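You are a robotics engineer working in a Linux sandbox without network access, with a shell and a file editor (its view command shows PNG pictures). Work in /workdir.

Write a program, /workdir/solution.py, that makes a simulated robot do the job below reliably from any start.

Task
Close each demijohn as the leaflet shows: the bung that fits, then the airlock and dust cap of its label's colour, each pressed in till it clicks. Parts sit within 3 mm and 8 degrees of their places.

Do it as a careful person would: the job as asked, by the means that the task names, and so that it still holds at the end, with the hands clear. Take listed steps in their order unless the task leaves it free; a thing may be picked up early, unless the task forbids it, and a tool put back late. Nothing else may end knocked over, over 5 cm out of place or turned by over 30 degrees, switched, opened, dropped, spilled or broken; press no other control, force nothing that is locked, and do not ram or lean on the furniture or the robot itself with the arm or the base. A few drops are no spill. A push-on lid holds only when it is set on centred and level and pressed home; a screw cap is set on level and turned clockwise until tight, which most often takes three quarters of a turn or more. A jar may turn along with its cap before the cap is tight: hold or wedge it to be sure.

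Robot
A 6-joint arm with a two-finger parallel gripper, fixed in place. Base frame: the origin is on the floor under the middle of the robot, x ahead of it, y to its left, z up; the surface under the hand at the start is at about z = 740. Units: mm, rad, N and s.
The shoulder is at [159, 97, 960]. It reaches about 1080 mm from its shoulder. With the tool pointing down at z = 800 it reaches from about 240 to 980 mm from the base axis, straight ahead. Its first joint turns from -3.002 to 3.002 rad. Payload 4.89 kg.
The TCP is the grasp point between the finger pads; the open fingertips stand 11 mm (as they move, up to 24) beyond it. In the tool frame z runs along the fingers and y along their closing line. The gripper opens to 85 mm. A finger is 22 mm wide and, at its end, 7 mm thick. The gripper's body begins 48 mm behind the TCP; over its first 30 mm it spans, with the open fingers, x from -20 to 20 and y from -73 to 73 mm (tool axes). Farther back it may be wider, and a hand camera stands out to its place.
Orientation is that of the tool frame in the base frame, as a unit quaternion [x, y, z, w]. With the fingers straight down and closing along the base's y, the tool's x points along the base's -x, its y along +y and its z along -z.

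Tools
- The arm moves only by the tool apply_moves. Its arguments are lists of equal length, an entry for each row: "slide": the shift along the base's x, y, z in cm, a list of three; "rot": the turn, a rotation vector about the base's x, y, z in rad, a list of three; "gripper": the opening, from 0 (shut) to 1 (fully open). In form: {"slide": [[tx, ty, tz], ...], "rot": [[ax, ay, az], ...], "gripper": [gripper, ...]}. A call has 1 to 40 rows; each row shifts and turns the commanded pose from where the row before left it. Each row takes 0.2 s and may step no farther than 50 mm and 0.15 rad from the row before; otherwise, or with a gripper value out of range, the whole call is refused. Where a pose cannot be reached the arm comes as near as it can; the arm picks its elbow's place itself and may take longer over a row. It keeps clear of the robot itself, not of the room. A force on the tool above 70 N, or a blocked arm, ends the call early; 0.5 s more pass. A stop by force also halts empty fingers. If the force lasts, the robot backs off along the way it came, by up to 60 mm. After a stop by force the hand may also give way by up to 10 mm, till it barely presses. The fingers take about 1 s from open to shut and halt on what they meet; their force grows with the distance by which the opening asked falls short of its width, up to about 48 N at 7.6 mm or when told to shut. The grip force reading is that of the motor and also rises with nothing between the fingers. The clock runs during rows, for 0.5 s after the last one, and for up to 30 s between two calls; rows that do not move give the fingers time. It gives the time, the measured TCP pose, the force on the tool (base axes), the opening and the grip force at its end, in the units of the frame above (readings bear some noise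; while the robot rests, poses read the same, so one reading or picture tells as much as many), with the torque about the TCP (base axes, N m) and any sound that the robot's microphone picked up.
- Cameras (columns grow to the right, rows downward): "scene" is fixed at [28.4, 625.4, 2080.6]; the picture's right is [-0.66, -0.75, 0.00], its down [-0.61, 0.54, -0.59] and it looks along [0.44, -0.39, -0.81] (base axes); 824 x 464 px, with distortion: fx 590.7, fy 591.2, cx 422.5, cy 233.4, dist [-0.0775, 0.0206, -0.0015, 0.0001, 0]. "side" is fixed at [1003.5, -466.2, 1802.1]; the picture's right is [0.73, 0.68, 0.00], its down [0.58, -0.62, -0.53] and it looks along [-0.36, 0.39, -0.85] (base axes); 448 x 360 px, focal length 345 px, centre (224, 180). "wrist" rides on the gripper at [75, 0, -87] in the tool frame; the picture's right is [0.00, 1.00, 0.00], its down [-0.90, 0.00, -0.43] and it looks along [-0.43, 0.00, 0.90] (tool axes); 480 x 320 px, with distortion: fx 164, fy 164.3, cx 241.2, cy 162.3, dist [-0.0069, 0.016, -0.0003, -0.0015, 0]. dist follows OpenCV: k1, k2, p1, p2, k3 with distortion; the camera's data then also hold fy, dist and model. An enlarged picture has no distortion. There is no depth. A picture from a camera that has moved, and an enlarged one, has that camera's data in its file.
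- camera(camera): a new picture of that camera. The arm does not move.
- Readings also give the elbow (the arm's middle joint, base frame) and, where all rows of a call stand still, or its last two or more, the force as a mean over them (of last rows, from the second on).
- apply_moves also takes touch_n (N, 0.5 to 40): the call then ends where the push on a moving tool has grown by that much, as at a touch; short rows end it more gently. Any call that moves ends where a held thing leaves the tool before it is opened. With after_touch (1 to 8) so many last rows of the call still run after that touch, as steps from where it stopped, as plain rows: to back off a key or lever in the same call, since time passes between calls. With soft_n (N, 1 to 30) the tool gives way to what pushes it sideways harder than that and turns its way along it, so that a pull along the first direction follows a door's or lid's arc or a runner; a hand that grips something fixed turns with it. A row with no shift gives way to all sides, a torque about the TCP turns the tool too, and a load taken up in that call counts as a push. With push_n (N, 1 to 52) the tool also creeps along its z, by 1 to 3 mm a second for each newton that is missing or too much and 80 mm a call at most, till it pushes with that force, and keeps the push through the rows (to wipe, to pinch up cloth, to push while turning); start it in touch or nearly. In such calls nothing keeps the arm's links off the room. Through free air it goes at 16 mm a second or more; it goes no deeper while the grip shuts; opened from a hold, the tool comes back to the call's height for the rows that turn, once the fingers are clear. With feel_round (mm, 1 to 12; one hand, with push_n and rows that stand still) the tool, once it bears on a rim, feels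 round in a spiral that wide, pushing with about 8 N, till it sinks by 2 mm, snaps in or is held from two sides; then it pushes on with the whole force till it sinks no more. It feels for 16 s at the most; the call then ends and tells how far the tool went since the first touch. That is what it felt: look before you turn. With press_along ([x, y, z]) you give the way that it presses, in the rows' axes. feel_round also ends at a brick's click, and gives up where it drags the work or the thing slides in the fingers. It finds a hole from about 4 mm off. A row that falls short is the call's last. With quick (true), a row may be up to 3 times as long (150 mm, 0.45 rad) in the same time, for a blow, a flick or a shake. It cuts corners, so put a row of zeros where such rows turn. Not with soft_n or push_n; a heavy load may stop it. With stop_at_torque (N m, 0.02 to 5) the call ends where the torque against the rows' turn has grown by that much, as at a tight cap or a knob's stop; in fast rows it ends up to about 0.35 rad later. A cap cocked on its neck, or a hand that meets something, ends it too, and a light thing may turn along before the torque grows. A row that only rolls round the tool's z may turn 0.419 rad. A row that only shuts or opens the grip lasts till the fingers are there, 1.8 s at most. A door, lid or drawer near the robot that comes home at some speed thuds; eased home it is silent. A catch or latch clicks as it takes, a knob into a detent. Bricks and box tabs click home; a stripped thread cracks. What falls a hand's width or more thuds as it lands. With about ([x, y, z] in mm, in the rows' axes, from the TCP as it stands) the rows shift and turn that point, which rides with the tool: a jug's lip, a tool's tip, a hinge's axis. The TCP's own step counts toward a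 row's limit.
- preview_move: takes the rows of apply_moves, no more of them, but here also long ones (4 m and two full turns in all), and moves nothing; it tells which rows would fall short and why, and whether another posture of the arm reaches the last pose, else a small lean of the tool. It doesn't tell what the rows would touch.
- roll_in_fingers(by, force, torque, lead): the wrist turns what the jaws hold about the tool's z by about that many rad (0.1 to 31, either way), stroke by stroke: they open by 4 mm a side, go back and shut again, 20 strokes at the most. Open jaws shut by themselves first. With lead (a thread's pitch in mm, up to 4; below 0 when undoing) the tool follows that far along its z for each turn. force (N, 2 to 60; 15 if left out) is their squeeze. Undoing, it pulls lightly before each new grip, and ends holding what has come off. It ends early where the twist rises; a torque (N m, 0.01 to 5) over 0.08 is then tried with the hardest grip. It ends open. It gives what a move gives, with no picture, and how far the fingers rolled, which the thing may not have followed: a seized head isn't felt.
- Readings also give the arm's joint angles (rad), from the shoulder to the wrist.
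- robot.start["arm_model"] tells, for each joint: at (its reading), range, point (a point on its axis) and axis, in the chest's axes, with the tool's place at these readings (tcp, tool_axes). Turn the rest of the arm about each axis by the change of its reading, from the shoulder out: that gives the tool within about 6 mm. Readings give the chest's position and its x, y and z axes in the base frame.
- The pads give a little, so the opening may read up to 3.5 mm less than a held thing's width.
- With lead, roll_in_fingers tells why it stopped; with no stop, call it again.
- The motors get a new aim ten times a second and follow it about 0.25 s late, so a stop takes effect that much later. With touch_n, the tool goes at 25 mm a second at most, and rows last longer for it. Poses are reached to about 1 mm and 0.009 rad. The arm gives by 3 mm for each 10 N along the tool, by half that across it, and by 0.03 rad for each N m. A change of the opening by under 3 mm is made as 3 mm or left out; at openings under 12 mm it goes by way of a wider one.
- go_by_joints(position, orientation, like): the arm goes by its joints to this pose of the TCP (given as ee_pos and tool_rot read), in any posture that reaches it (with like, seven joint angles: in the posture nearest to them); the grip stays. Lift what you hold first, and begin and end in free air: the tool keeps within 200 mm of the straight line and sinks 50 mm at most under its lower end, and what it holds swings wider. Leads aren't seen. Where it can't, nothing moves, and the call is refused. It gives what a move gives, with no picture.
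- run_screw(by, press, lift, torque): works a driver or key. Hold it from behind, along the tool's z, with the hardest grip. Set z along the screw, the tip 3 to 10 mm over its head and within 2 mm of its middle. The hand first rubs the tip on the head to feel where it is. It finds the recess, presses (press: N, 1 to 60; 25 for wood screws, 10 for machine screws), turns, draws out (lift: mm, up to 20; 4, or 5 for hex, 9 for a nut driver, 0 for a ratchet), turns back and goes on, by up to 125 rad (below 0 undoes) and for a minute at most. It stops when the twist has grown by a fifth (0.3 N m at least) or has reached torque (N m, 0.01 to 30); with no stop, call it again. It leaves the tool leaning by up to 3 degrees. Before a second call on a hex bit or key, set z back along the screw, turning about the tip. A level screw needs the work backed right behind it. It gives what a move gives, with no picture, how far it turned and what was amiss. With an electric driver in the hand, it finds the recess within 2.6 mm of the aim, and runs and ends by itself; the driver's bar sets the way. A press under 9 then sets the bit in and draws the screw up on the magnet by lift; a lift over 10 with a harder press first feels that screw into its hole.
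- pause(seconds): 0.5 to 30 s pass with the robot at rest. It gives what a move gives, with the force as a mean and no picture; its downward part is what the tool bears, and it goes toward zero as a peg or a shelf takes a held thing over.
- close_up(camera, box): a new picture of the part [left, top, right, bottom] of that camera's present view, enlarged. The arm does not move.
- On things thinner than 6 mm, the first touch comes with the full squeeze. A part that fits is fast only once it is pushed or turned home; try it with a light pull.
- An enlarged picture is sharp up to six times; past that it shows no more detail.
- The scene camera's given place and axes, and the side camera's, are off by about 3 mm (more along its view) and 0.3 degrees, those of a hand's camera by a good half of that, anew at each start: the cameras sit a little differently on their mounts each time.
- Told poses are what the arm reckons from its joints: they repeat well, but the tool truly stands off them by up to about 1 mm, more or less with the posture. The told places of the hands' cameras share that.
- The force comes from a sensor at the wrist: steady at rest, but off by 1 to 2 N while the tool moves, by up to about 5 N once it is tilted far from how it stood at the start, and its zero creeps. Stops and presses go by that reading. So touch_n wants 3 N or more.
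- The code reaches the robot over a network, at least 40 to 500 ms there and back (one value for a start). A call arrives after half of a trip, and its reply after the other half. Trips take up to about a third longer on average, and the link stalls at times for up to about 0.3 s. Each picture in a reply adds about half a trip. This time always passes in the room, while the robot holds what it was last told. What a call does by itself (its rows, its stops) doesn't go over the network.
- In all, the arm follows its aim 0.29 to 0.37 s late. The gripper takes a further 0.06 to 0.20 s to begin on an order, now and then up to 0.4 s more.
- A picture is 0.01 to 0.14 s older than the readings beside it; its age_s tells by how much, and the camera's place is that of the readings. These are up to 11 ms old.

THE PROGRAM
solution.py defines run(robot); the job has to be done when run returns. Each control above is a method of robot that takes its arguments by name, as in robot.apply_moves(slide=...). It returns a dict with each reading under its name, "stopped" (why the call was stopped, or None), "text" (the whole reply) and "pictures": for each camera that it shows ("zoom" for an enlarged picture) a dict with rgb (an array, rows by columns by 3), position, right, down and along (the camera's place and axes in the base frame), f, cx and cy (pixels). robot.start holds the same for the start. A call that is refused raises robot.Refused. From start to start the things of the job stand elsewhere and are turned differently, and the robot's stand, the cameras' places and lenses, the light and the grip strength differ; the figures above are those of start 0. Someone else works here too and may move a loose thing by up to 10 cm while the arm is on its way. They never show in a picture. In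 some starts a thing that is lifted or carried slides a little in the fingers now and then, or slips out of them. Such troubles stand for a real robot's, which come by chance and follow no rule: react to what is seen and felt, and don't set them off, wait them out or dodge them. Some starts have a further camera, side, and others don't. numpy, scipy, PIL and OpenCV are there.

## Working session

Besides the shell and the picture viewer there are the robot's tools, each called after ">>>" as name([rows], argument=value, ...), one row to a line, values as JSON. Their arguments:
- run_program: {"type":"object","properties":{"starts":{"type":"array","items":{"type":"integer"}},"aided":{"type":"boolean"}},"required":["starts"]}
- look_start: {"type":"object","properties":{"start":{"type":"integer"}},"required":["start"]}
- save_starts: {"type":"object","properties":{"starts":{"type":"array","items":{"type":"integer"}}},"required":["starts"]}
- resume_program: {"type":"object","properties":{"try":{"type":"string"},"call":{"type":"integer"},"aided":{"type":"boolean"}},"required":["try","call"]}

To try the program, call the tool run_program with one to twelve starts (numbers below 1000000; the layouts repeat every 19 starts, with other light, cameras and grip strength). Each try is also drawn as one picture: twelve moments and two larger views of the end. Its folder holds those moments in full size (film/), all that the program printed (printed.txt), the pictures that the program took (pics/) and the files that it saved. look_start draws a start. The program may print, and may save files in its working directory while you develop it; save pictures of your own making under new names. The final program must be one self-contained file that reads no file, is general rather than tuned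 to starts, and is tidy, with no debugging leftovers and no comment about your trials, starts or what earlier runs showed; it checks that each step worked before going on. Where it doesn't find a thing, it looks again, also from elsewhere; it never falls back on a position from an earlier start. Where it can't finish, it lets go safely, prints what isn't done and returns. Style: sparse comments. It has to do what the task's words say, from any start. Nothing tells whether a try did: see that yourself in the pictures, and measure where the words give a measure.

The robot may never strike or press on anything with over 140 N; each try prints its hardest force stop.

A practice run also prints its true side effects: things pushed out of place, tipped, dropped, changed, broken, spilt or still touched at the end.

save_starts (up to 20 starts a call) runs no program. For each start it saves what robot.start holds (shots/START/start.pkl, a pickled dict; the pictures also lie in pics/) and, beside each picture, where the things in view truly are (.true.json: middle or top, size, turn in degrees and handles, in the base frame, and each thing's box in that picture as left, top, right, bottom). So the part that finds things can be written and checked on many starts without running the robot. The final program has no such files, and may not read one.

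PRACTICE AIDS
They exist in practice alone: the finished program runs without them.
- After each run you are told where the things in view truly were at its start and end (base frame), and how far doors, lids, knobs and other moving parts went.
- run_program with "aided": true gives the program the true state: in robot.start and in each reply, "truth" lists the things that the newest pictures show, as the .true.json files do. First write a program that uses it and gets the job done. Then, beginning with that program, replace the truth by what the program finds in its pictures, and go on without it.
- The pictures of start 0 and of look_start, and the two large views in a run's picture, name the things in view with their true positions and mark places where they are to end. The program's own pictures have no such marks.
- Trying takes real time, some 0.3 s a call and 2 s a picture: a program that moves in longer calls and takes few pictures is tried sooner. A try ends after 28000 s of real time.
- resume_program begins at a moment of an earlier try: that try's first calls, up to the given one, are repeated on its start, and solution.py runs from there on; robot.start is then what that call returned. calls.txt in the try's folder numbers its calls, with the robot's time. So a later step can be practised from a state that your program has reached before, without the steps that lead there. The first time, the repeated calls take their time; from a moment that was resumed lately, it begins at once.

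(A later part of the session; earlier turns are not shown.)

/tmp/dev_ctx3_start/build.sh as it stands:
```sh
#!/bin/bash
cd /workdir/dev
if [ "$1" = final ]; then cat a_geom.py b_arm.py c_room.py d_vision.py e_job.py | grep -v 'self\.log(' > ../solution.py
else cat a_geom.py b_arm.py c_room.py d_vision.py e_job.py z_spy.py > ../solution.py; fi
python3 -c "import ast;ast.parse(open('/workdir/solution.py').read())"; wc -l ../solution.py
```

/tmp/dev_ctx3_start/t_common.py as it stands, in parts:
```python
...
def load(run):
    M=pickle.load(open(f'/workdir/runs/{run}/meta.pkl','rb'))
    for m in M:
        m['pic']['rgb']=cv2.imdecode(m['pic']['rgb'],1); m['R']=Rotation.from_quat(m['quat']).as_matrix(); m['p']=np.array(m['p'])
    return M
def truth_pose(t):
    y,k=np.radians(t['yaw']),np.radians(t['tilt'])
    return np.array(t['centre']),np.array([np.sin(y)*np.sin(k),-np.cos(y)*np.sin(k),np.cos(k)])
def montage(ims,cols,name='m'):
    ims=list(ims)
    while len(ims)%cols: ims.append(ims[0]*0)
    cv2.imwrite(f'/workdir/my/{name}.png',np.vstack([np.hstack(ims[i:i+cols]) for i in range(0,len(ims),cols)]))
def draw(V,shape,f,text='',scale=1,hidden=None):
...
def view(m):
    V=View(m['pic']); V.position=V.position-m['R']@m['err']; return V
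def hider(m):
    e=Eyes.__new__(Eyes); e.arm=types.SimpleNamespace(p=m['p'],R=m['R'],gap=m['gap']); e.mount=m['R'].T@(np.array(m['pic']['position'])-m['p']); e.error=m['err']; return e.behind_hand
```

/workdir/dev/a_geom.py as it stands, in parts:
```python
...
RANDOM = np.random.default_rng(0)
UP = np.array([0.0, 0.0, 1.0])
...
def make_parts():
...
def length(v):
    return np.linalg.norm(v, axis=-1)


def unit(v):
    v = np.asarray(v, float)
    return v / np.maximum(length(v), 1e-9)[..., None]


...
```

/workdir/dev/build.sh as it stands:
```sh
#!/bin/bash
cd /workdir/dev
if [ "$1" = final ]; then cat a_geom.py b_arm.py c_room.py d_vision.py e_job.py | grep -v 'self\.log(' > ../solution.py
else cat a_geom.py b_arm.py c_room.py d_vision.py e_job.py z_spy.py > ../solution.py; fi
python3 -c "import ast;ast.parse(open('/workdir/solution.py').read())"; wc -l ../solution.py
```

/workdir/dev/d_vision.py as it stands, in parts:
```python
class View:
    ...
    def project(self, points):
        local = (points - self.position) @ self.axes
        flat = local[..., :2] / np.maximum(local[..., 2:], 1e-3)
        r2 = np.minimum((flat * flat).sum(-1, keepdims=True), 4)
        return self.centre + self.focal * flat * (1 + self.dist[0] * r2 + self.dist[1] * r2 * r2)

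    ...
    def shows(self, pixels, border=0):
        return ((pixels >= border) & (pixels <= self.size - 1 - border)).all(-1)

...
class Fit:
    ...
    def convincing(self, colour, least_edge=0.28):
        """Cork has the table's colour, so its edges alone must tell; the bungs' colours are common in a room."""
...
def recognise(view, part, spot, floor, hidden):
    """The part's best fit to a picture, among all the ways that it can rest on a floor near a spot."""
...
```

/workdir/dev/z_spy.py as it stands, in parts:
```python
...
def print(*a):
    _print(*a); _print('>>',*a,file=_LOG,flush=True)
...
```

```bash
cd /workdir/dev; cat > t_fix.py <<'EOF'
from t_common import *
parts={p.name:p for p in make_parts()}
for p in parts.values(): p.last_seen=np.zeros(3)
import glob
bad=0; n=0; ims=[]
for run in sys.argv[1:]:
    k=0; seen={}
    for i,m in enumerate(load(run)):
        if m['tag'][0] not in('far','locate'): continue
        for name,t in m['truth'].items():
            if name not in parts or t['centre'][2]>790: continue
            part=parts[name]
            odd=('cap' in name and t['tilt']>8) or ('airlock' in name and abs(t['tilt']-90)>20) or ('bung' in name and t['tilt']>8)
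            if not odd: continue
            V=view(m); c,a=truth_pose(t); c=c+(m['table']-740)*UP
            if not V.shows(V.project(c),70): continue
            key=(name,tuple(t['centre']),m['tag'][0],round(V.position[2]/50)); seen[key]=seen.get(key,0)+1
            if seen[key]>2: continue
            f=recognise(V,part,c+RANDOM.normal(0,3,3)*[1,1,0],m['table'],hider(m))
            print(run,i,m['tag'][0],name,'tilt',t['tilt'],'a',a,'fit',f.axis,'err',f.centre-c,'ob%.2f'%(unit(c-V.position)@f.axis),'e%.2f x%.2f'%(f.edge,f.echo),f.convincing(part.colour,0.25),flush=True)
            im=draw(V,part.shape,f); x,y=V.project(c).astype(int); w=int(45*V.focal[0]/length(c-V.position)); im=cv2.resize(cv2.getRectSubPix(im,(2*w,2*w),(float(x),float(y))),(200,200))
            cv2.putText(im,'%s %d'%(run[-7:],i),(2,190),0,0.4,(255,255,255),1); ims.append(im)
montage(ims[:56],8)
EOF
time python3 t_fix.py 024_start2 024_start12 024_start9 024_start16
```

```text
024_start2 28 locate rubber bung tilt 180 a [ 0.  0. -1.] fit [ 0.  0. -1.] err [-0.34 -1.02  0.12] ob0.94 e0.49 x0.19 True
024_start2 30 locate rubber bung tilt 90 a [ 0.41 -0.91  0.  ] fit [ 0.4  -0.92  0.  ] err [ 0.42 -0.52 -0.09] ob-0.12 e0.47 x0.24 True
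024_start2 31 locate rubber bung tilt 90 a [ 0.41 -0.91  0.  ] fit [ 0.4  -0.92  0.  ] err [ 0.33 -0.09 -0.27] ob-0.13 e0.48 x0.21 True
024_start2 36 far cork bung tilt 90 a [-1.    0.07  0.  ] fit [ 1.   -0.08  0.  ] err [ 0.24 -0.13  0.83] ob0.22 e0.48 x0.13 True
024_start2 37 locate cork bung tilt 90 a [-1.    0.07  0.  ] fit [ 1.   -0.07  0.  ] err [ 0.2  -0.66  0.4 ] ob-0.04 e0.38 x0.21 True
024_start2 75 far red dust cap tilt 91 a [ 0.81  0.59 -0.02] fit [-0.81 -0.59  0.  ] err [ 0.11 -0.57 -0.39] ob0.02 e0.48 x0.28 True
024_start2 76 locate red dust cap tilt 91 a [ 0.81  0.59 -0.02] fit [0.81 0.59 0.  ] err [-0.24 -0.96 -0.58] ob0.45 e0.56 x0.13 True
024_start2 77 locate red dust cap tilt 91 a [ 0.81  0.59 -0.02] fit [-0.8 -0.6  0. ] err [ 0.12 -0.63 -1.06] ob0.18 e0.46 x0.18 True
024_start2 79 locate red dust cap tilt 91 a [ 0.97 -0.24 -0.02] fit [ 0.97 -0.24  0.  ] err [-0.12 -0.53 -0.26] ob0.44 e0.56 x0.09 True
024_start2 80 locate red dust cap tilt 91 a [ 0.97 -0.24 -0.02] fit [ 0.97 -0.24  0.  ] err [ 0.95 -0.53 -0.91] ob0.08 e0.48 x0.24 True
024_start2 90 locate red dust cap tilt 91 a [ 0.59  0.81 -0.02] fit [0.58 0.81 0.  ] err [ 0.9   0.2  -0.24] ob0.44 e0.55 x0.13 True
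024_start2 91 locate red dust cap tilt 91 a [ 0.59  0.81 -0.02] fit [0.58 0.82 0.  ] err [ 1.14  0.44 -0.43] ob0.08 e0.51 x0.29 True
024_start2 112 locate red dust cap tilt 91 a [ 0.59  0.81 -0.02] fit [0.58 0.81 0.  ] err [ 0.84  0.01 -0.49] ob0.44 e0.56 x0.13 True
024_start2 113 locate red dust cap tilt 91 a [ 0.59  0.81 -0.02] fit [0.58 0.81 0.  ] err [ 1.25 -0.15 -0.54] ob0.08 e0.51 x0.29 True
024_start2 123 locate red dust cap tilt 91 a [ 0.59  0.81 -0.02] fit [0.59 0.81 0.  ] err [ 0.73 -0.58 -0.41] ob0.45 e0.56 x0.13 True
024_start2 124 locate red dust cap tilt 91 a [ 0.59  0.81 -0.02] fit [0.59 0.81 0.  ] err [ 0.73 -0.39 -0.66] ob0.09 e0.50 x0.26 True
024_start2 145 locate red dust cap tilt 91 a [ 0.59  0.81 -0.02] fit [0.58 0.82 0.  ] err [ 1.31 -0.48 -0.37] ob0.44 e0.55 x0.13 True
024_start2 146 locate red dust cap tilt 91 a [ 0.59  0.81 -0.02] fit [0.58 0.82 0.  ] err [ 1.62 -0.25 -0.63] ob0.08 e0.49 x0.29 True
024_start2 167 locate red dust cap tilt 91 a [ 0.59  0.81 -0.02] fit [0.58 0.81 0.  ] err [ 1.31 -0.72 -0.36] ob0.44 e0.54 x0.13 True
024_start2 168 locate red dust cap tilt 91 a [ 0.59  0.81 -0.02] fit [0.58 0.82 0.  ] err [ 1.64 -0.47 -0.63] ob0.09 e0.46 x0.26 True
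024_start2 189 locate red dust cap tilt 91 a [ 0.59  0.81 -0.02] fit [0.58 0.81 0.  ] err [ 1.23 -0.51 -0.41] ob0.44 e0.54 x0.13 True
024_start2 190 locate red dust cap tilt 91 a [ 0.59  0.81 -0.02] fit [0.58 0.81 0.  ] err [ 1.34 -0.44 -0.71] ob0.09 e0.50 x0.25 True
024_start2 213 far yellow dust cap tilt 91 a [-1.   -0.07 -0.02] fit [-1. -0.  0.] err [ 0.45 -0.94  0.03] ob0.05 e0.51 x0.31 True
024_start2 214 locate yellow dust cap tilt 91 a [-1.   -0.07 -0.02] fit [ 1. -0.  0.] err [-0.69 -0.99  0.03] ob0.03 e0.54 x0.34 True
024_start2 216 locate yellow dust cap tilt 91 a [-0.29 -0.96 -0.02] fit [0.35 0.94 0.  ] err [ 1.16 -0.65 -0.32] ob0.46 e0.53 x0.09 True
024_start2 217 locate yellow dust cap tilt 91 a [-0.29 -0.96 -0.02] fit [0.36 0.93 0.  ] err [ 1.11 -0.12 -0.22] ob0.09 e0.49 x0.25 True
024_start2 227 locate yellow dust cap tilt 91 a [-0.77  0.64 -0.02] fit [ 0.72 -0.69  0.  ] err [ 0.48 -0.89 -0.19] ob0.43 e0.57 x0.10 True
024_start2 228 locate yellow dust cap tilt 91 a [-0.77  0.64 -0.02] fit [-0.72  0.7   0.  ] err [-0.24 -0.05 -0.7 ] ob0.08 e0.54 x0.32 True
024_start12 29 far silicone bung tilt 74 a [0.34 0.9  0.28] fit [-0.52 -0.81  0.28] err [0.07 0.3  0.82] ob-0.21 e0.52 x0.17 True
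024_start12 30 locate silicone bung tilt 74 a [0.34 0.9  0.28] fit [-0.52 -0.81  0.28] err [0.45 0.59 0.3 ] ob-0.13 e0.47 x0.22 True
024_start12 191 far blue airlock tilt 0 a [-0. -0.  1.] fit [0. 0. 1.] err [-0.34  0.58 -1.07] ob-1.00 e0.75 x0.16 True
024_start12 195 far blue airlock tilt 0 a [-0. -0.  1.] fit [0. 0. 1.] err [ 0.16  0.63 -1.22] ob-1.00 e0.74 x0.26 True
024_start12 196 locate blue airlock tilt 0 a [-0. -0.  1.] fit [0. 0. 1.] err [ 1.31  0.6  -0.83] ob-0.92 e0.73 x0.21 True
024_start12 203 far blue airlock tilt 0 a [-0. -0.  1.] fit [0. 0. 1.] err [ 1.13  0.82 -0.43] ob-0.91 e0.69 x0.24 True
024_start12 211 far blue airlock tilt 0 a [-0. -0.  1.] fit [0. 0. 1.] err [-1.53  2.53 -0.37] ob-0.73 e0.63 x0.22 True
024_start12 215 far blue airlock tilt 0 a [-0. -0.  1.] fit [0. 0. 1.] err [ 0.78  0.47 -0.63] ob-0.88 e0.73 x0.25 True
024_start12 216 locate blue airlock tilt 0 a [-0. -0.  1.] fit [0. 0. 1.] err [ 0.97  0.53 -0.42] ob-0.25 e0.58 x0.32 True
024_start12 223 far blue airlock tilt 0 a [-0. -0.  1.] fit [0. 0. 1.] err [ 1.   -0.18 -0.07] ob-0.91 e0.69 x0.25 True
024_start12 237 far blue airlock tilt 0 a [-0. -0.  1.] fit [0. 0. 1.] err [ 0.9   0.74 -0.55] ob-1.00 e0.69 x0.19 True
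024_start12 241 far blue airlock tilt 0 a [-0. -0.  1.] fit [0. 0. 1.] err [ 0.74  0.53 -0.98] ob-1.00 e0.76 x0.30 True
024_start12 242 locate blue airlock tilt 0 a [-0. -0.  1.] fit [0. 0. 1.] err [ 1.31  0.7  -1.08] ob-0.93 e0.73 x0.21 True
024_start12 262 locate blue airlock tilt 0 a [-0. -0.  1.] fit [0. 0. 1.] err [ 0.89  0.4  -0.28] ob-0.25 e0.58 x0.28 True
024_start9 33 far silicone bung tilt 74 a [ 0.1  -0.96  0.28] fit [0.53 0.8  0.28] err [-0.46 -0.1   0.9 ] ob0.11 e0.42 x0.21 True
024_start9 35 far silicone bung tilt 74 a [ 0.1  -0.96  0.28] fit [0.54 0.8  0.28] err [-0.69  0.36  0.83] ob-0.28 e0.47 x0.13 True
024_start9 41 locate rubber bung tilt 90 a [ 0.28 -0.96  0.  ] fit [-0.28  0.96  0.  ] err [-0.41 -0.19 -0.04] ob-0.12 e0.44 x0.17 True
024_start9 42 locate rubber bung tilt 90 a [ 0.28 -0.96  0.  ] fit [-0.28  0.96  0.  ] err [-0.21 -0.2  -0.21] ob-0.13 e0.44 x0.16 True
024_start9 47 far cork bung tilt 180 a [ 0. -0. -1.] fit [ 0.  0. -1.] err [-0.47  0.51  0.26] ob0.98 e0.40 x0.22 True
024_start9 48 locate cork bung tilt 180 a [ 0. -0. -1.] fit [ 0.  0. -1.] err [-0.93 -0.25  0.19] ob0.94 e0.33 x0.14 True
024_start9 50 locate cork bung tilt 90 a [-0.69 -0.72  0.  ] fit [-0.69 -0.72  0.  ] err [-0.07  0.78  0.76] ob-0.12 e0.38 x0.21 True
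024_start9 51 locate cork bung tilt 90 a [-0.69 -0.72  0.  ] fit [-0.69 -0.72  0.  ] err [-0.13  0.48  0.79] ob-0.13 e0.40 x0.20 True
024_start9 60 locate silicone bung tilt 90 a [-0.56 -0.83  0.  ] fit [0.56 0.83 0.  ] err [0.65 0.8  0.32] ob-0.04 e0.52 x0.24 True
024_start16 33 far silicone bung tilt 90 a [0.59 0.81 0.  ] fit [0.58 0.81 0.  ] err [-0.24  0.07  0.16] ob-0.11 e0.34 x0.19 True
024_start16 37 far silicone bung tilt 90 a [0.59 0.81 0.  ] fit [0.59 0.81 0.  ] err [-0.34  0.31  0.34] ob0.00 e0.49 x0.21 True
024_start16 39 far silicone bung tilt 90 a [0.59 0.81 0.  ] fit [0.59 0.81 0.  ] err [-0.46  0.36  0.4 ] ob-0.01 e0.51 x0.20 True
024_start16 42 far rubber bung tilt 90 a [0.07 1.   0.  ] fit [-0.07 -1.    0.  ] err [-1.22 -0.16  0.4 ] ob-0.39 e0.53 x0.09 True
024_start16 43 locate rubber bung tilt 90 a [0.07 1.   0.  ] fit [-0.07 -1.    0.  ] err [-0.38  1.75  0.02] ob0.14 e0.43 x0.22 True
024_start16 48 far cork bung tilt 90 a [ 0.31 -0.95  0.  ] fit [-0.33  0.94  0.  ] err [1.05 0.39 0.97] ob0.04 e0.45 x0.21 True
024_start16 49 locate cork bung tilt 90 a [ 0.31 -0.95  0.  ] fit [-0.28  0.96  0.  ] err [ 1.43 -0.29  0.49] ob0.38 e0.27 x0.08 True
024_start16 51 far cork bung tilt 90 a [ 0.31 -0.95  0.  ] fit [-0.32  0.95  0.  ] err [4.02 0.86 1.18] ob0.01 e0.36 x0.28 False
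024_start16 53 locate cork bung tilt 90 a [ 0.31 -0.95  0.  ] fit [-0.29  0.96  0.  ] err [-0.22 -0.62  0.29] ob0.38 e0.31 x0.09 True
024_start16 73 far red dust cap tilt 180 a [-0. -0. -1.] fit [ 0.  0. -1.] err [-0.63  0.58 -0.36] ob0.97 e0.61 x0.33 True
024_start16 74 locate red dust cap tilt 180 a [-0. -0. -1.] fit [ 0.  0. -1.] err [ 0.79  0.5  -0.66] ob0.37 e0.54 x0.17 True
024_start16 76 locate red dust cap tilt 91 a [-0.57 -0.82 -0.02] fit [-0.58 -0.82  0.  ] err [-0.02  0.97 -1.79] ob-0.46 e0.60 x0.09 True
024_start16 77 locate red dust cap tilt 91 a [-0.57 -0.82 -0.02] fit [0.57 0.82 0.  ] err [ 0.3   1.31 -0.5 ] ob0.07 e0.43 x0.27 True
real	3m27.931s
user	3m10.268s
sys	0m9.854s
```

View /workdir/my/m.png

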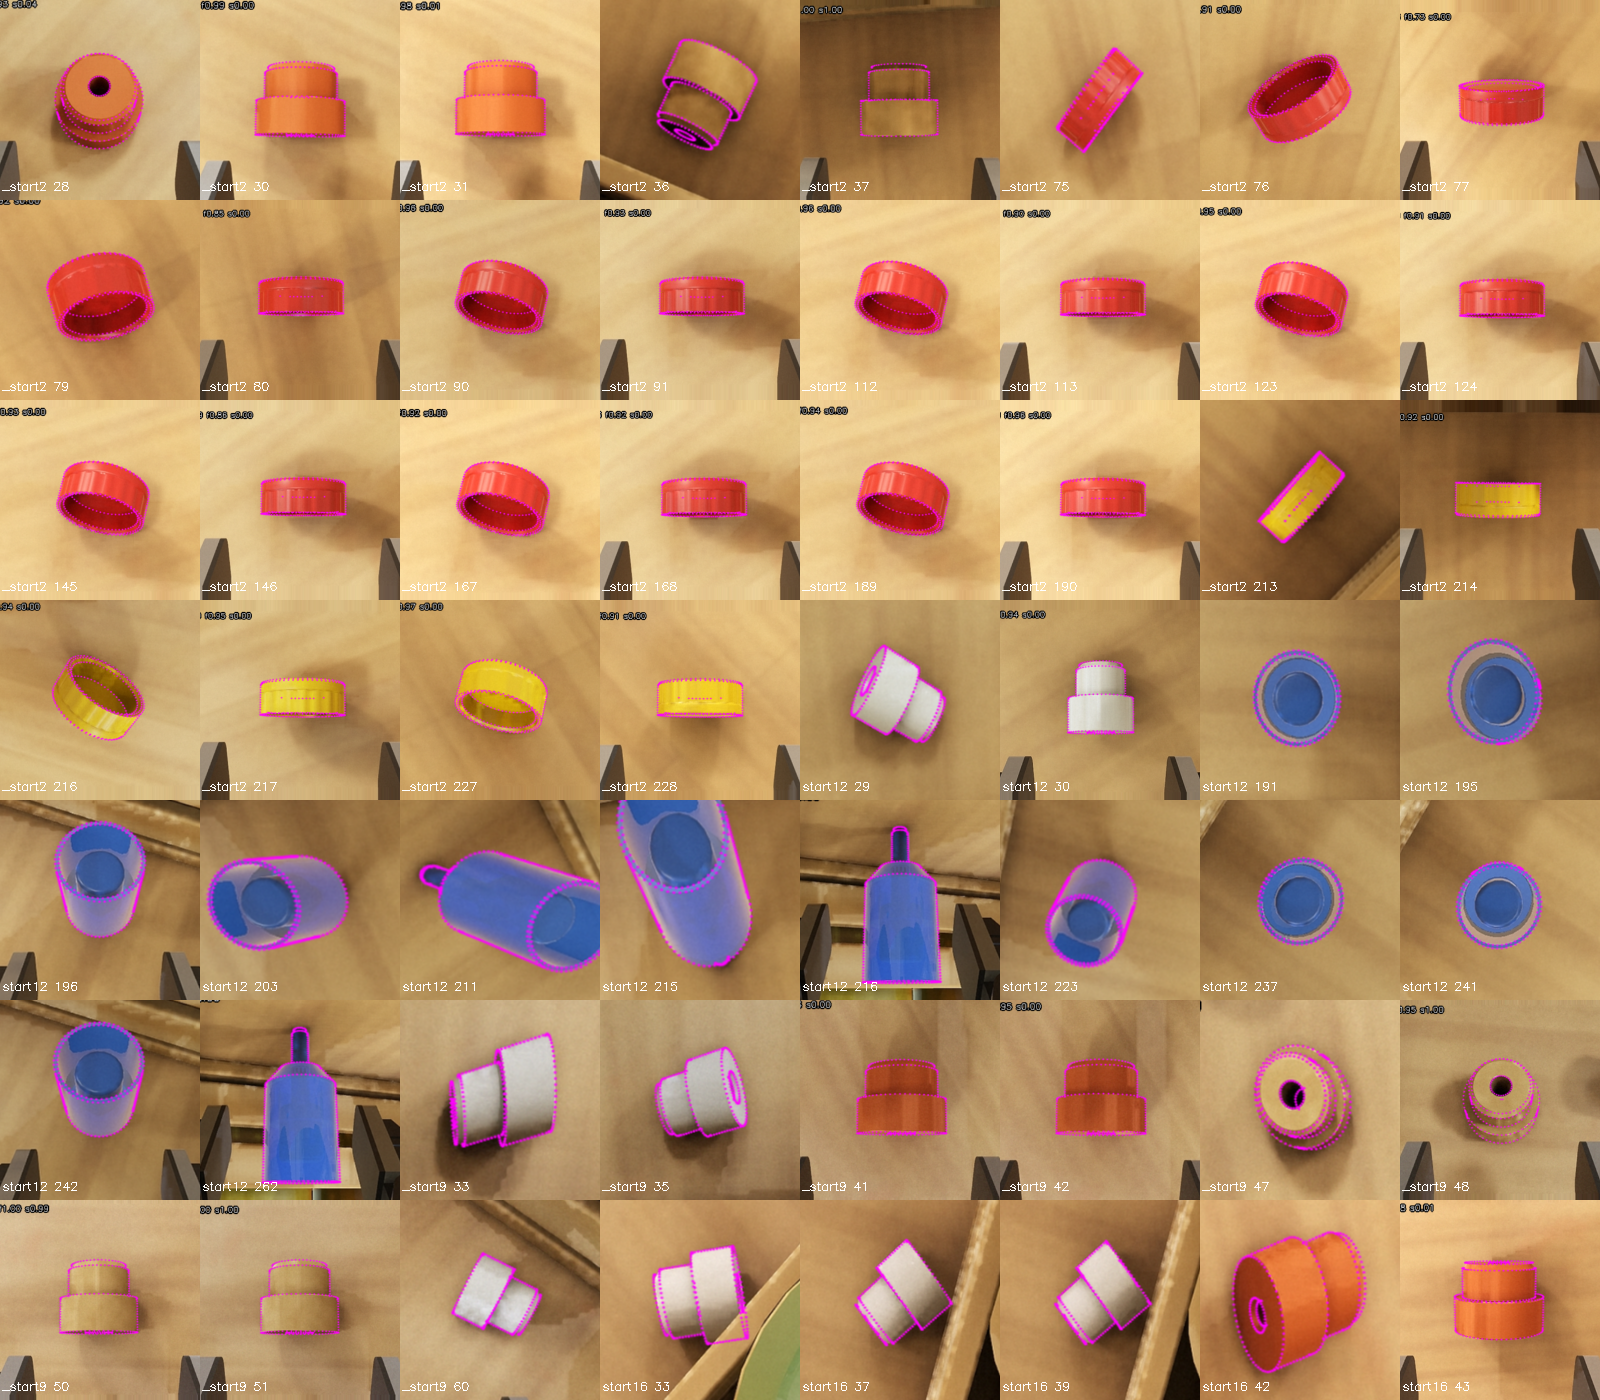

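```bash
cd /workdir && grep -n "DROPS=" dev/z_spy.py && dev/build.sh
```

```text
78:JOBS=[]; MISS=0.0; DROPS=0
1690 ../solution.py
```

>>> run_program(starts=[212,213,214,215,216,217,218,219,220,221,222,223])

```text
start 212: the program ran to its end; ended at 681 s after 255 calls; force stops 0; side effects: none; picture: runs/025_start212/film.png
truly, at the start (base frame, mm): rubber bung middle [663.0, 319.0, 755.0], turned -75.0 degrees; cork bung middle [558.0, 337.0, 755.0], turned -177.0 degrees; silicone bung middle [591.0, 126.0, 755.0], turned -101.0 degrees; red airlock middle [878.0, -173.0, 756.0], turned -166.0 degrees; yellow airlock middle [733.0, -408.0, 756.0], turned -178.0 degrees; blue airlock middle [462.0, -308.0, 756.0], turned 86.0 degrees; red dust cap middle [516.0, 171.0, 747.0], turned 75.0 degrees; yellow dust cap middle [711.0, 450.0, 747.0], turned -21.0 degrees; blue dust cap middle [792.0, 283.0, 747.0], turned -41.0 degrees; airlock block middle [638.0, -293.0, 752.0], turned -94.0 degrees
truly, at the end (base frame, mm): rubber bung middle [695.0, 125.0, 936.0], turned -96.0 degrees; cork bung middle [695.0, 0.0, 936.0], turned 153.0 degrees; silicone bung middle [695.0, -125.0, 936.0], turned -126.0 degrees; red airlock middle [695.0, 125.0, 966.0], turned 87.0 degrees; yellow airlock middle [695.0, 0.0, 966.0], turned 81.0 degrees; blue airlock middle [695.0, -125.0, 966.0], turned -151.0 degrees; red dust cap middle [695.0, 125.0, 999.0], turned 75.0 degrees; yellow dust cap middle [695.0, 0.0, 999.0], turned -52.0 degrees; blue dust cap middle [695.0, -125.0, 999.0], turned -152.0 degrees; demijohn carrier middle [695.0, 0.0, 838.0], turned -90.0 degrees
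all three demijohns are closed
calls 255 pics 55 cpu 104

start 213: the program ran to its end; ended at 968 s after 420 calls; force stops 0; side effects: none; picture: runs/025_start213/film.png
truly, at the start (base frame, mm): rubber bung middle [348.0, 369.0, 755.0], turned 53.0 degrees; cork bung middle [327.0, 768.0, 755.0], turned -49.0 degrees; silicone bung middle [571.0, 528.0, 755.0], turned -45.0 degrees; red airlock middle [540.0, 115.0, 756.0], turned -55.0 degrees; yellow airlock middle [711.0, 414.0, 756.0], turned 25.0 degrees; blue airlock middle [450.0, 296.0, 756.0], turned -160.0 degrees; red dust cap middle [268.0, 312.0, 747.0], turned 176.0 degrees; yellow dust cap middle [295.0, 640.0, 747.0], turned -92.0 degrees; blue dust cap middle [155.0, 752.0, 747.0], turned 104.0 degrees; demijohn carrier middle [492.0, 421.0, 838.0], turned -45.0 degrees
truly, at the end (base frame, mm): rubber bung middle [403.0, 509.0, 936.0], turned 51.0 degrees; cork bung middle [491.0, 420.0, 936.0], turned -78.0 degrees; silicone bung middle [580.0, 332.0, 936.0], turned 4.0 degrees; red airlock middle [403.0, 509.0, 966.0], turned 137.0 degrees; yellow airlock middle [491.0, 420.0, 966.0], turned 145.0 degrees; blue airlock middle [580.0, 332.0, 966.0], turned -141.0 degrees; red dust cap middle [403.0, 509.0, 999.0], turned 176.0 degrees; yellow dust cap middle [491.0, 420.0, 999.0], turned -112.0 degrees; blue dust cap middle [580.0, 332.0, 999.0], turned 30.0 degrees; demijohn carrier middle [491.0, 420.0, 838.0], turned -45.0 degrees
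blue airlock: the move was stopped (stopped in row 28: the held thing left the tool; the commanded pose is now the measured one)
yellow airlock: the arm fell short of its aim
blue dust cap: the move was stopped (stopped in row 8: the held thing left the tool; the commanded pose is now the measured one)
blue dust cap: the arm fell short of its aim
blue dust cap: the move was stopped (stopped in row 30: the held thing left the tool; the commanded pose is now the measured one)
all three demijohns are closed
calls 420 pics 87 cpu 145

start 214: the program ran to its end; ended at 707 s after 292 calls; force stops 0; side effects: none; picture: runs/025_start214/film.png
truly, at the start (base frame, mm): rubber bung middle [428.0, -225.0, 755.0], turned -8.0 degrees; cork bung middle [652.0, -353.0, 755.0], turned 84.0 degrees; silicone bung middle [236.0, -479.0, 755.0], turned 53.0 degrees; red airlock middle [112.0, -659.0, 756.0], turned -93.0 degrees; yellow airlock middle [509.0, -752.0, 756.0], turned -85.0 degrees; blue airlock middle [177.0, -585.0, 756.0], turned 74.0 degrees; red dust cap middle [761.0, -498.0, 747.0], turned 104.0 degrees; yellow dust cap middle [450.0, -444.0, 747.0], turned 128.0 degrees; blue dust cap middle [600.0, -632.0, 747.0], turned -81.0 degrees
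truly, at the end (base frame, mm): rubber bung middle [474.0, -580.0, 936.0], turned -34.0 degrees; cork bung middle [386.0, -668.0, 936.0], turned 40.0 degrees; silicone bung middle [297.0, -756.0, 936.0], turned 64.0 degrees; red airlock middle [474.0, -580.0, 966.0], turned 27.0 degrees; yellow airlock middle [386.0, -668.0, 966.0], turned 10.0 degrees; blue airlock middle [297.0, -756.0, 966.0], turned 6.0 degrees; red dust cap middle [474.0, -580.0, 999.0], turned 73.0 degrees; yellow dust cap middle [386.0, -668.0, 999.0], turned 137.0 degrees; blue dust cap middle [343.0, -590.0, 759.0], turned -166.0 degrees; demijohn carrier middle [386.0, -668.0, 838.0], turned -135.0 degrees
blue dust cap: the move was stopped (stopped in row 23: the held thing left the tool; the commanded pose is now the measured one)
blue dust cap: the move was stopped (stopped in row 25: the held thing left the tool; the commanded pose is now the measured one)
blue dust cap: it can't be grasped where it lies
blue dust cap: it can't be grasped where it lies
not done: blue dust cap
calls 292 pics 65 cpu 112

start 215: the program ran to its end; ended at 761 s after 288 calls; force stops 0; side effects: none; picture: runs/025_start215/film.png
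truly, at the start (base frame, mm): rubber bung middle [607.0, -6.0, 755.0], turned 43.0 degrees; cork bung middle [799.0, 344.0, 755.0], turned -161.0 degrees; silicone bung middle [820.0, 271.0, 755.0], turned 64.0 degrees; red airlock middle [932.0, -205.0, 756.0], turned -38.0 degrees; yellow airlock middle [563.0, -97.0, 756.0], turned 174.0 degrees; blue airlock middle [949.0, -348.0, 756.0], turned 90.0 degrees; red dust cap middle [620.0, 77.0, 747.0], turned -90.0 degrees; yellow dust cap middle [921.0, 34.0, 747.0], turned 11.0 degrees; blue dust cap middle [604.0, 278.0, 747.0], turned 144.0 degrees
truly, at the end (base frame, mm): rubber bung middle [795.0, 125.0, 936.0], turned 13.0 degrees; cork bung middle [795.0, 0.0, 936.0], turned 170.0 degrees; silicone bung middle [795.0, -125.0, 936.0], turned 4.0 degrees; red airlock middle [795.0, 125.0, 966.0], turned 90.0 degrees; yellow airlock middle [795.0, 0.0, 966.0], turned 80.0 degrees; blue airlock middle [795.0, -125.0, 966.0], turned 144.0 degrees; red dust cap middle [795.0, 125.0, 999.0], turned -80.0 degrees; yellow dust cap middle [795.0, 0.0, 999.0], turned 90.0 degrees; blue dust cap middle [795.0, -125.0, 999.0], turned 114.0 degrees; demijohn carrier middle [795.0, 0.0, 838.0], turned -90.0 degrees
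all three demijohns are closed
calls 288 pics 61 cpu 112

start 216: the program ran to its end; ended at 708 s after 280 calls; force stops 0; side effects: none; picture: runs/025_start216/film.png
truly, at the start (base frame, mm): rubber bung middle [534.0, 395.0, 755.0], turned 134.0 degrees; cork bung middle [642.0, 151.0, 755.0], turned 129.0 degrees; silicone bung middle [651.0, 72.0, 755.0], turned -55.0 degrees; red airlock middle [608.0, -322.0, 756.0], turned -94.0 degrees; yellow airlock middle [646.0, -235.0, 756.0], turned 74.0 degrees; blue airlock middle [798.0, -419.0, 756.0], turned 92.0 degrees; red dust cap middle [634.0, 262.0, 747.0], turned -5.0 degrees; yellow dust cap middle [736.0, 338.0, 747.0], turned 86.0 degrees; blue dust cap middle [872.0, 236.0, 747.0], turned -4.0 degrees
truly, at the end (base frame, mm): rubber bung middle [795.0, 125.0, 936.0], turned 107.0 degrees; cork bung middle [795.0, 0.0, 936.0], turned 100.0 degrees; silicone bung middle [796.0, -125.0, 936.0], turned -40.0 degrees; red airlock middle [795.0, 125.0, 966.0], turned 90.0 degrees; yellow airlock middle [795.0, 0.0, 966.0], turned 80.0 degrees; blue airlock middle [796.0, -125.0, 966.0], turned 70.0 degrees; red dust cap middle [795.0, 125.0, 999.0], turned -15.0 degrees; yellow dust cap middle [795.0, 0.0, 999.0], turned 56.0 degrees; blue dust cap middle [796.0, -125.0, 999.0], turned 46.0 degrees; demijohn carrier middle [795.0, 0.0, 838.0], turned -90.0 degrees
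all three demijohns are closed
calls 280 pics 56 cpu 106

start 217: the program ran to its end; ended at 658 s after 253 calls; force stops 0; side effects: none; picture: runs/025_start217/film.png
truly, at the start (base frame, mm): rubber bung middle [198.0, 680.0, 755.0], turned 163.0 degrees; cork bung middle [222.0, 568.0, 755.0], turned -10.0 degrees; silicone bung middle [231.0, 799.0, 755.0], turned -80.0 degrees; red airlock middle [435.0, 360.0, 756.0], turned -2.0 degrees; yellow airlock middle [595.0, 75.0, 756.0], turned -171.0 degrees; blue airlock middle [552.0, 218.0, 756.0], turned -120.0 degrees; red dust cap middle [338.0, 610.0, 747.0], turned 122.0 degrees; yellow dust cap middle [366.0, 307.0, 747.0], turned -115.0 degrees; blue dust cap middle [356.0, 425.0, 747.0], turned 0.0 degrees; demijohn carrier middle [527.0, 456.0, 838.0], turned -45.0 degrees
truly, at the end (base frame, mm): rubber bung middle [438.0, 544.0, 936.0], turned 134.0 degrees; cork bung middle [527.0, 456.0, 936.0], turned -42.0 degrees; silicone bung middle [615.0, 368.0, 936.0], turned -124.0 degrees; red airlock middle [438.0, 544.0, 966.0], turned 130.0 degrees; yellow airlock middle [527.0, 456.0, 966.0], turned 128.0 degrees; blue airlock middle [615.0, 368.0, 966.0], turned 110.0 degrees; red dust cap middle [438.0, 544.0, 999.0], turned 152.0 degrees; yellow dust cap middle [527.0, 456.0, 999.0], turned -114.0 degrees; blue dust cap middle [615.0, 368.0, 999.0], turned -1.0 degrees; demijohn carrier middle [527.0, 456.0, 838.0], turned -45.0 degrees
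all three demijohns are closed
calls 253 pics 50 cpu 88

start 218: the program ran to its end; ended at 621 s after 275 calls; force stops 0; side effects: none; picture: runs/025_start218/film.png
truly, at the start (base frame, mm): rubber bung middle [536.0, -657.0, 755.0], turned -21.0 degrees; cork bung middle [776.0, -284.0, 755.0], turned -151.0 degrees; silicone bung middle [712.0, -117.0, 755.0], turned 36.0 degrees; red airlock middle [125.0, -668.0, 756.0], turned 42.0 degrees; yellow airlock middle [408.0, -373.0, 756.0], turned -97.0 degrees; blue airlock middle [256.0, -384.0, 756.0], turned 36.0 degrees; red dust cap middle [694.0, -361.0, 747.0], turned -59.0 degrees; yellow dust cap middle [504.0, -305.0, 747.0], turned -97.0 degrees; blue dust cap middle [845.0, -263.0, 747.0], turned -114.0 degrees
truly, at the end (base frame, mm): rubber bung middle [580.0, -403.0, 936.0], turned -1.0 degrees; cork bung middle [491.0, -491.0, 936.0], turned -168.0 degrees; silicone bung middle [403.0, -580.0, 936.0], turned -14.0 degrees; red airlock middle [580.0, -403.0, 966.0], turned 34.0 degrees; yellow airlock middle [491.0, -491.0, 966.0], turned 30.0 degrees; blue airlock middle [403.0, -580.0, 966.0], turned 21.0 degrees; red dust cap middle [580.0, -403.0, 999.0], turned -9.0 degrees; yellow dust cap middle [491.0, -491.0, 999.0], turned -138.0 degrees; blue dust cap middle [403.0, -580.0, 999.0], turned -153.0 degrees; demijohn carrier middle [491.0, -491.0, 838.0], turned -135.0 degrees
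all three demijohns are closed
calls 275 pics 57 cpu 114

start 219: the program ran to its end; ended at 704 s after 297 calls; force stops 0; side effects: none; picture: runs/025_start219/film.png
truly, at the start (base frame, mm): rubber bung middle [779.0, -370.0, 755.0], turned 171.0 degrees; cork bung middle [486.0, -409.0, 755.0], turned -77.0 degrees; silicone bung middle [645.0, -89.0, 755.0], turned -32.0 degrees; red airlock middle [636.0, -807.0, 756.0], turned -96.0 degrees; yellow airlock middle [401.0, -745.0, 756.0], turned 51.0 degrees; blue airlock middle [810.0, -622.0, 756.0], turned -114.0 degrees; red dust cap middle [580.0, -50.0, 747.0], turned 13.0 degrees; yellow dust cap middle [730.0, -95.0, 747.0], turned 41.0 degrees; blue dust cap middle [562.0, -138.0, 747.0], turned -111.0 degrees
truly, at the end (base frame, mm): rubber bung middle [645.0, -275.0, 936.0], turned 174.0 degrees; cork bung middle [645.0, -400.0, 936.0], turned -85.0 degrees; silicone bung middle [645.0, -525.0, 936.0], turned -48.0 degrees; red airlock middle [645.0, -275.0, 966.0], turned 52.0 degrees; yellow airlock middle [645.0, -400.0, 966.0], turned 53.0 degrees; blue airlock middle [645.0, -525.0, 966.0], turned 75.0 degrees; red dust cap middle [645.0, -275.0, 999.0], turned 2.0 degrees; yellow dust cap middle [645.0, -400.0, 999.0], turned -172.0 degrees; blue dust cap middle [645.0, -525.0, 999.0], turned -120.0 degrees; demijohn carrier middle [645.0, -400.0, 838.0], turned -90.0 degrees
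yellow dust cap: the move was stopped (stopped in row 15: the held thing left the tool; the commanded pose is now the measured one)
all three demijohns are closed
calls 297 pics 58 cpu 88

start 220: the program ran to its end; ended at 720 s after 266 calls; force stops 0; side effects: none; picture: runs/025_start220/film.png
truly, at the start (base frame, mm): rubber bung middle [584.0, -278.0, 755.0], turned -25.0 degrees; cork bung middle [406.0, -482.0, 755.0], turned -145.0 degrees; silicone bung middle [796.0, -181.0, 755.0], turned 178.0 degrees; red airlock middle [298.0, -542.0, 756.0], turned 34.0 degrees; yellow airlock middle [383.0, -355.0, 756.0], turned 166.0 degrees; blue airlock middle [602.0, -656.0, 756.0], turned -36.0 degrees; red dust cap middle [509.0, -377.0, 747.0], turned 165.0 degrees; yellow dust cap middle [740.0, -254.0, 747.0], turned 169.0 degrees; blue dust cap middle [787.0, -364.0, 747.0], turned -133.0 degrees; demijohn carrier middle [562.0, -491.0, 838.0], turned -135.0 degrees
truly, at the end (base frame, mm): rubber bung middle [651.0, -403.0, 936.0], turned -48.0 degrees; cork bung middle [562.0, -491.0, 936.0], turned -155.0 degrees; silicone bung middle [474.0, -580.0, 936.0], turned 129.0 degrees; red airlock middle [651.0, -403.0, 966.0], turned 40.0 degrees; yellow airlock middle [562.0, -491.0, 966.0], turned 40.0 degrees; blue airlock middle [474.0, -580.0, 966.0], turned 22.0 degrees; red dust cap middle [651.0, -403.0, 999.0], turned 144.0 degrees; yellow dust cap middle [562.0, -491.0, 999.0], turned 170.0 degrees; blue dust cap middle [474.0, -580.0, 999.0], turned -82.0 degrees; demijohn carrier middle [562.0, -491.0, 838.0], turned -135.0 degrees
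all three demijohns are closed
calls 266 pics 53 cpu 91

start 221: the program ran to its end; ended at 702 s after 279 calls; force stops 0; side effects: none; picture: runs/025_start221/film.png
truly, at the start (base frame, mm): rubber bung middle [734.0, 330.0, 755.0], turned 7.0 degrees; cork bung middle [568.0, -64.0, 755.0], turned -144.0 degrees; silicone bung middle [513.0, 337.0, 755.0], turned -39.0 degrees; red airlock middle [852.0, -143.0, 756.0], turned -73.0 degrees; yellow airlock middle [478.0, -43.0, 756.0], turned 168.0 degrees; blue airlock middle [480.0, -284.0, 756.0], turned 144.0 degrees; red dust cap middle [890.0, 31.0, 747.0], turned 97.0 degrees; yellow dust cap middle [470.0, 141.0, 747.0], turned -78.0 degrees; blue dust cap middle [843.0, 261.0, 747.0], turned 50.0 degrees; demijohn carrier middle [695.0, 0.0, 838.0], turned -90.0 degrees
truly, at the end (base frame, mm): rubber bung middle [694.0, 125.0, 936.0], turned -10.0 degrees; cork bung middle [694.0, 0.0, 936.0], turned -155.0 degrees; silicone bung middle [695.0, -125.0, 936.0], turned -79.0 degrees; red airlock middle [694.0, 125.0, 966.0], turned 85.0 degrees; yellow airlock middle [694.0, 0.0, 966.0], turned 80.0 degrees; blue airlock middle [695.0, -125.0, 966.0], turned 71.0 degrees; red dust cap middle [694.0, 125.0, 999.0], turned 77.0 degrees; yellow dust cap middle [694.0, 0.0, 999.0], turned -88.0 degrees; blue dust cap middle [695.0, -125.0, 999.0], turned 59.0 degrees; demijohn carrier middle [694.0, 0.0, 838.0], turned -90.0 degrees
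all three demijohns are closed
calls 279 pics 53 cpu 88

start 222: the program ran to its end; ended at 802 s after 320 calls; force stops 0; side effects: none; picture: runs/025_start222/film.png
truly, at the start (base frame, mm): rubber bung middle [774.0, -319.0, 755.0], turned -127.0 degrees; cork bung middle [627.0, -250.0, 755.0], turned 5.0 degrees; silicone bung middle [739.0, -380.0, 755.0], turned -4.0 degrees; red airlock middle [171.0, -772.0, 756.0], turned -99.0 degrees; yellow airlock middle [257.0, -849.0, 756.0], turned -63.0 degrees; blue airlock middle [387.0, -445.0, 756.0], turned -15.0 degrees; red dust cap middle [732.0, -111.0, 747.0], turned 168.0 degrees; yellow dust cap middle [916.0, -217.0, 747.0], turned 50.0 degrees; blue dust cap middle [567.0, -323.0, 747.0], turned -38.0 degrees
truly, at the end (base frame, mm): rubber bung middle [615.0, -438.0, 936.0], turned -148.0 degrees; cork bung middle [527.0, -527.0, 936.0], turned -5.0 degrees; silicone bung middle [438.0, -615.0, 936.0], turned -10.0 degrees; red airlock middle [615.0, -438.0, 966.0], turned 50.0 degrees; yellow airlock middle [527.0, -527.0, 966.0], turned 30.0 degrees; blue airlock middle [438.0, -615.0, 966.0], turned 20.0 degrees; red dust cap middle [615.0, -438.0, 999.0], turned 138.0 degrees; yellow dust cap middle [527.0, -527.0, 999.0], turned -33.0 degrees; blue dust cap middle [438.0, -615.0, 999.0], turned -78.0 degrees; demijohn carrier middle [527.0, -527.0, 838.0], turned -135.0 degrees
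yellow dust cap: the move was stopped (stopped in row 17: the held thing left the tool; the commanded pose is now the measured one)
yellow dust cap: the move was stopped (stopped in row 27: the held thing left the tool; the commanded pose is now the measured one)
yellow dust cap: the move was stopped (stopped in row 7: the held thing left the tool; the commanded pose is now the measured one)
all three demijohns are closed
calls 320 pics 63 cpu 95

start 223: the program ran to its end; ended at 750 s after 290 calls; force stops 0; side effects: none; picture: runs/025_start223/film.png
truly, at the start (base frame, mm): rubber bung middle [544.0, -672.0, 755.0], turned -20.0 degrees; cork bung middle [672.0, -353.0, 755.0], turned -142.0 degrees; silicone bung middle [596.0, -225.0, 755.0], turned 50.0 degrees; red airlock middle [469.0, -903.0, 756.0], turned 162.0 degrees; yellow airlock middle [275.0, -557.0, 756.0], turned -45.0 degrees; blue airlock middle [150.0, -849.0, 756.0], turned -134.0 degrees; red dust cap middle [646.0, -559.0, 747.0], turned -126.0 degrees; yellow dust cap middle [345.0, -485.0, 747.0], turned -47.0 degrees; blue dust cap middle [433.0, -422.0, 747.0], turned -3.0 degrees
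truly, at the end (base frame, mm): rubber bung middle [545.0, -509.0, 936.0], turned 30.0 degrees; cork bung middle [456.0, -597.0, 936.0], turned -175.0 degrees; silicone bung middle [368.0, -686.0, 936.0], turned 11.0 degrees; red airlock middle [545.0, -509.0, 966.0], turned 41.0 degrees; yellow airlock middle [456.0, -597.0, 966.0], turned 18.0 degrees; blue airlock middle [368.0, -686.0, 966.0], turned 11.0 degrees; red dust cap middle [545.0, -509.0, 999.0], turned 75.0 degrees; yellow dust cap middle [456.0, -597.0, 999.0], turned -47.0 degrees; blue dust cap middle [368.0, -686.0, 999.0], turned -14.0 degrees; demijohn carrier middle [456.0, -597.0, 838.0], turned -135.0 degrees
looking again: the arm fell short of its aim
all three demijohns are closed
calls 290 pics 59 cpu 93
```

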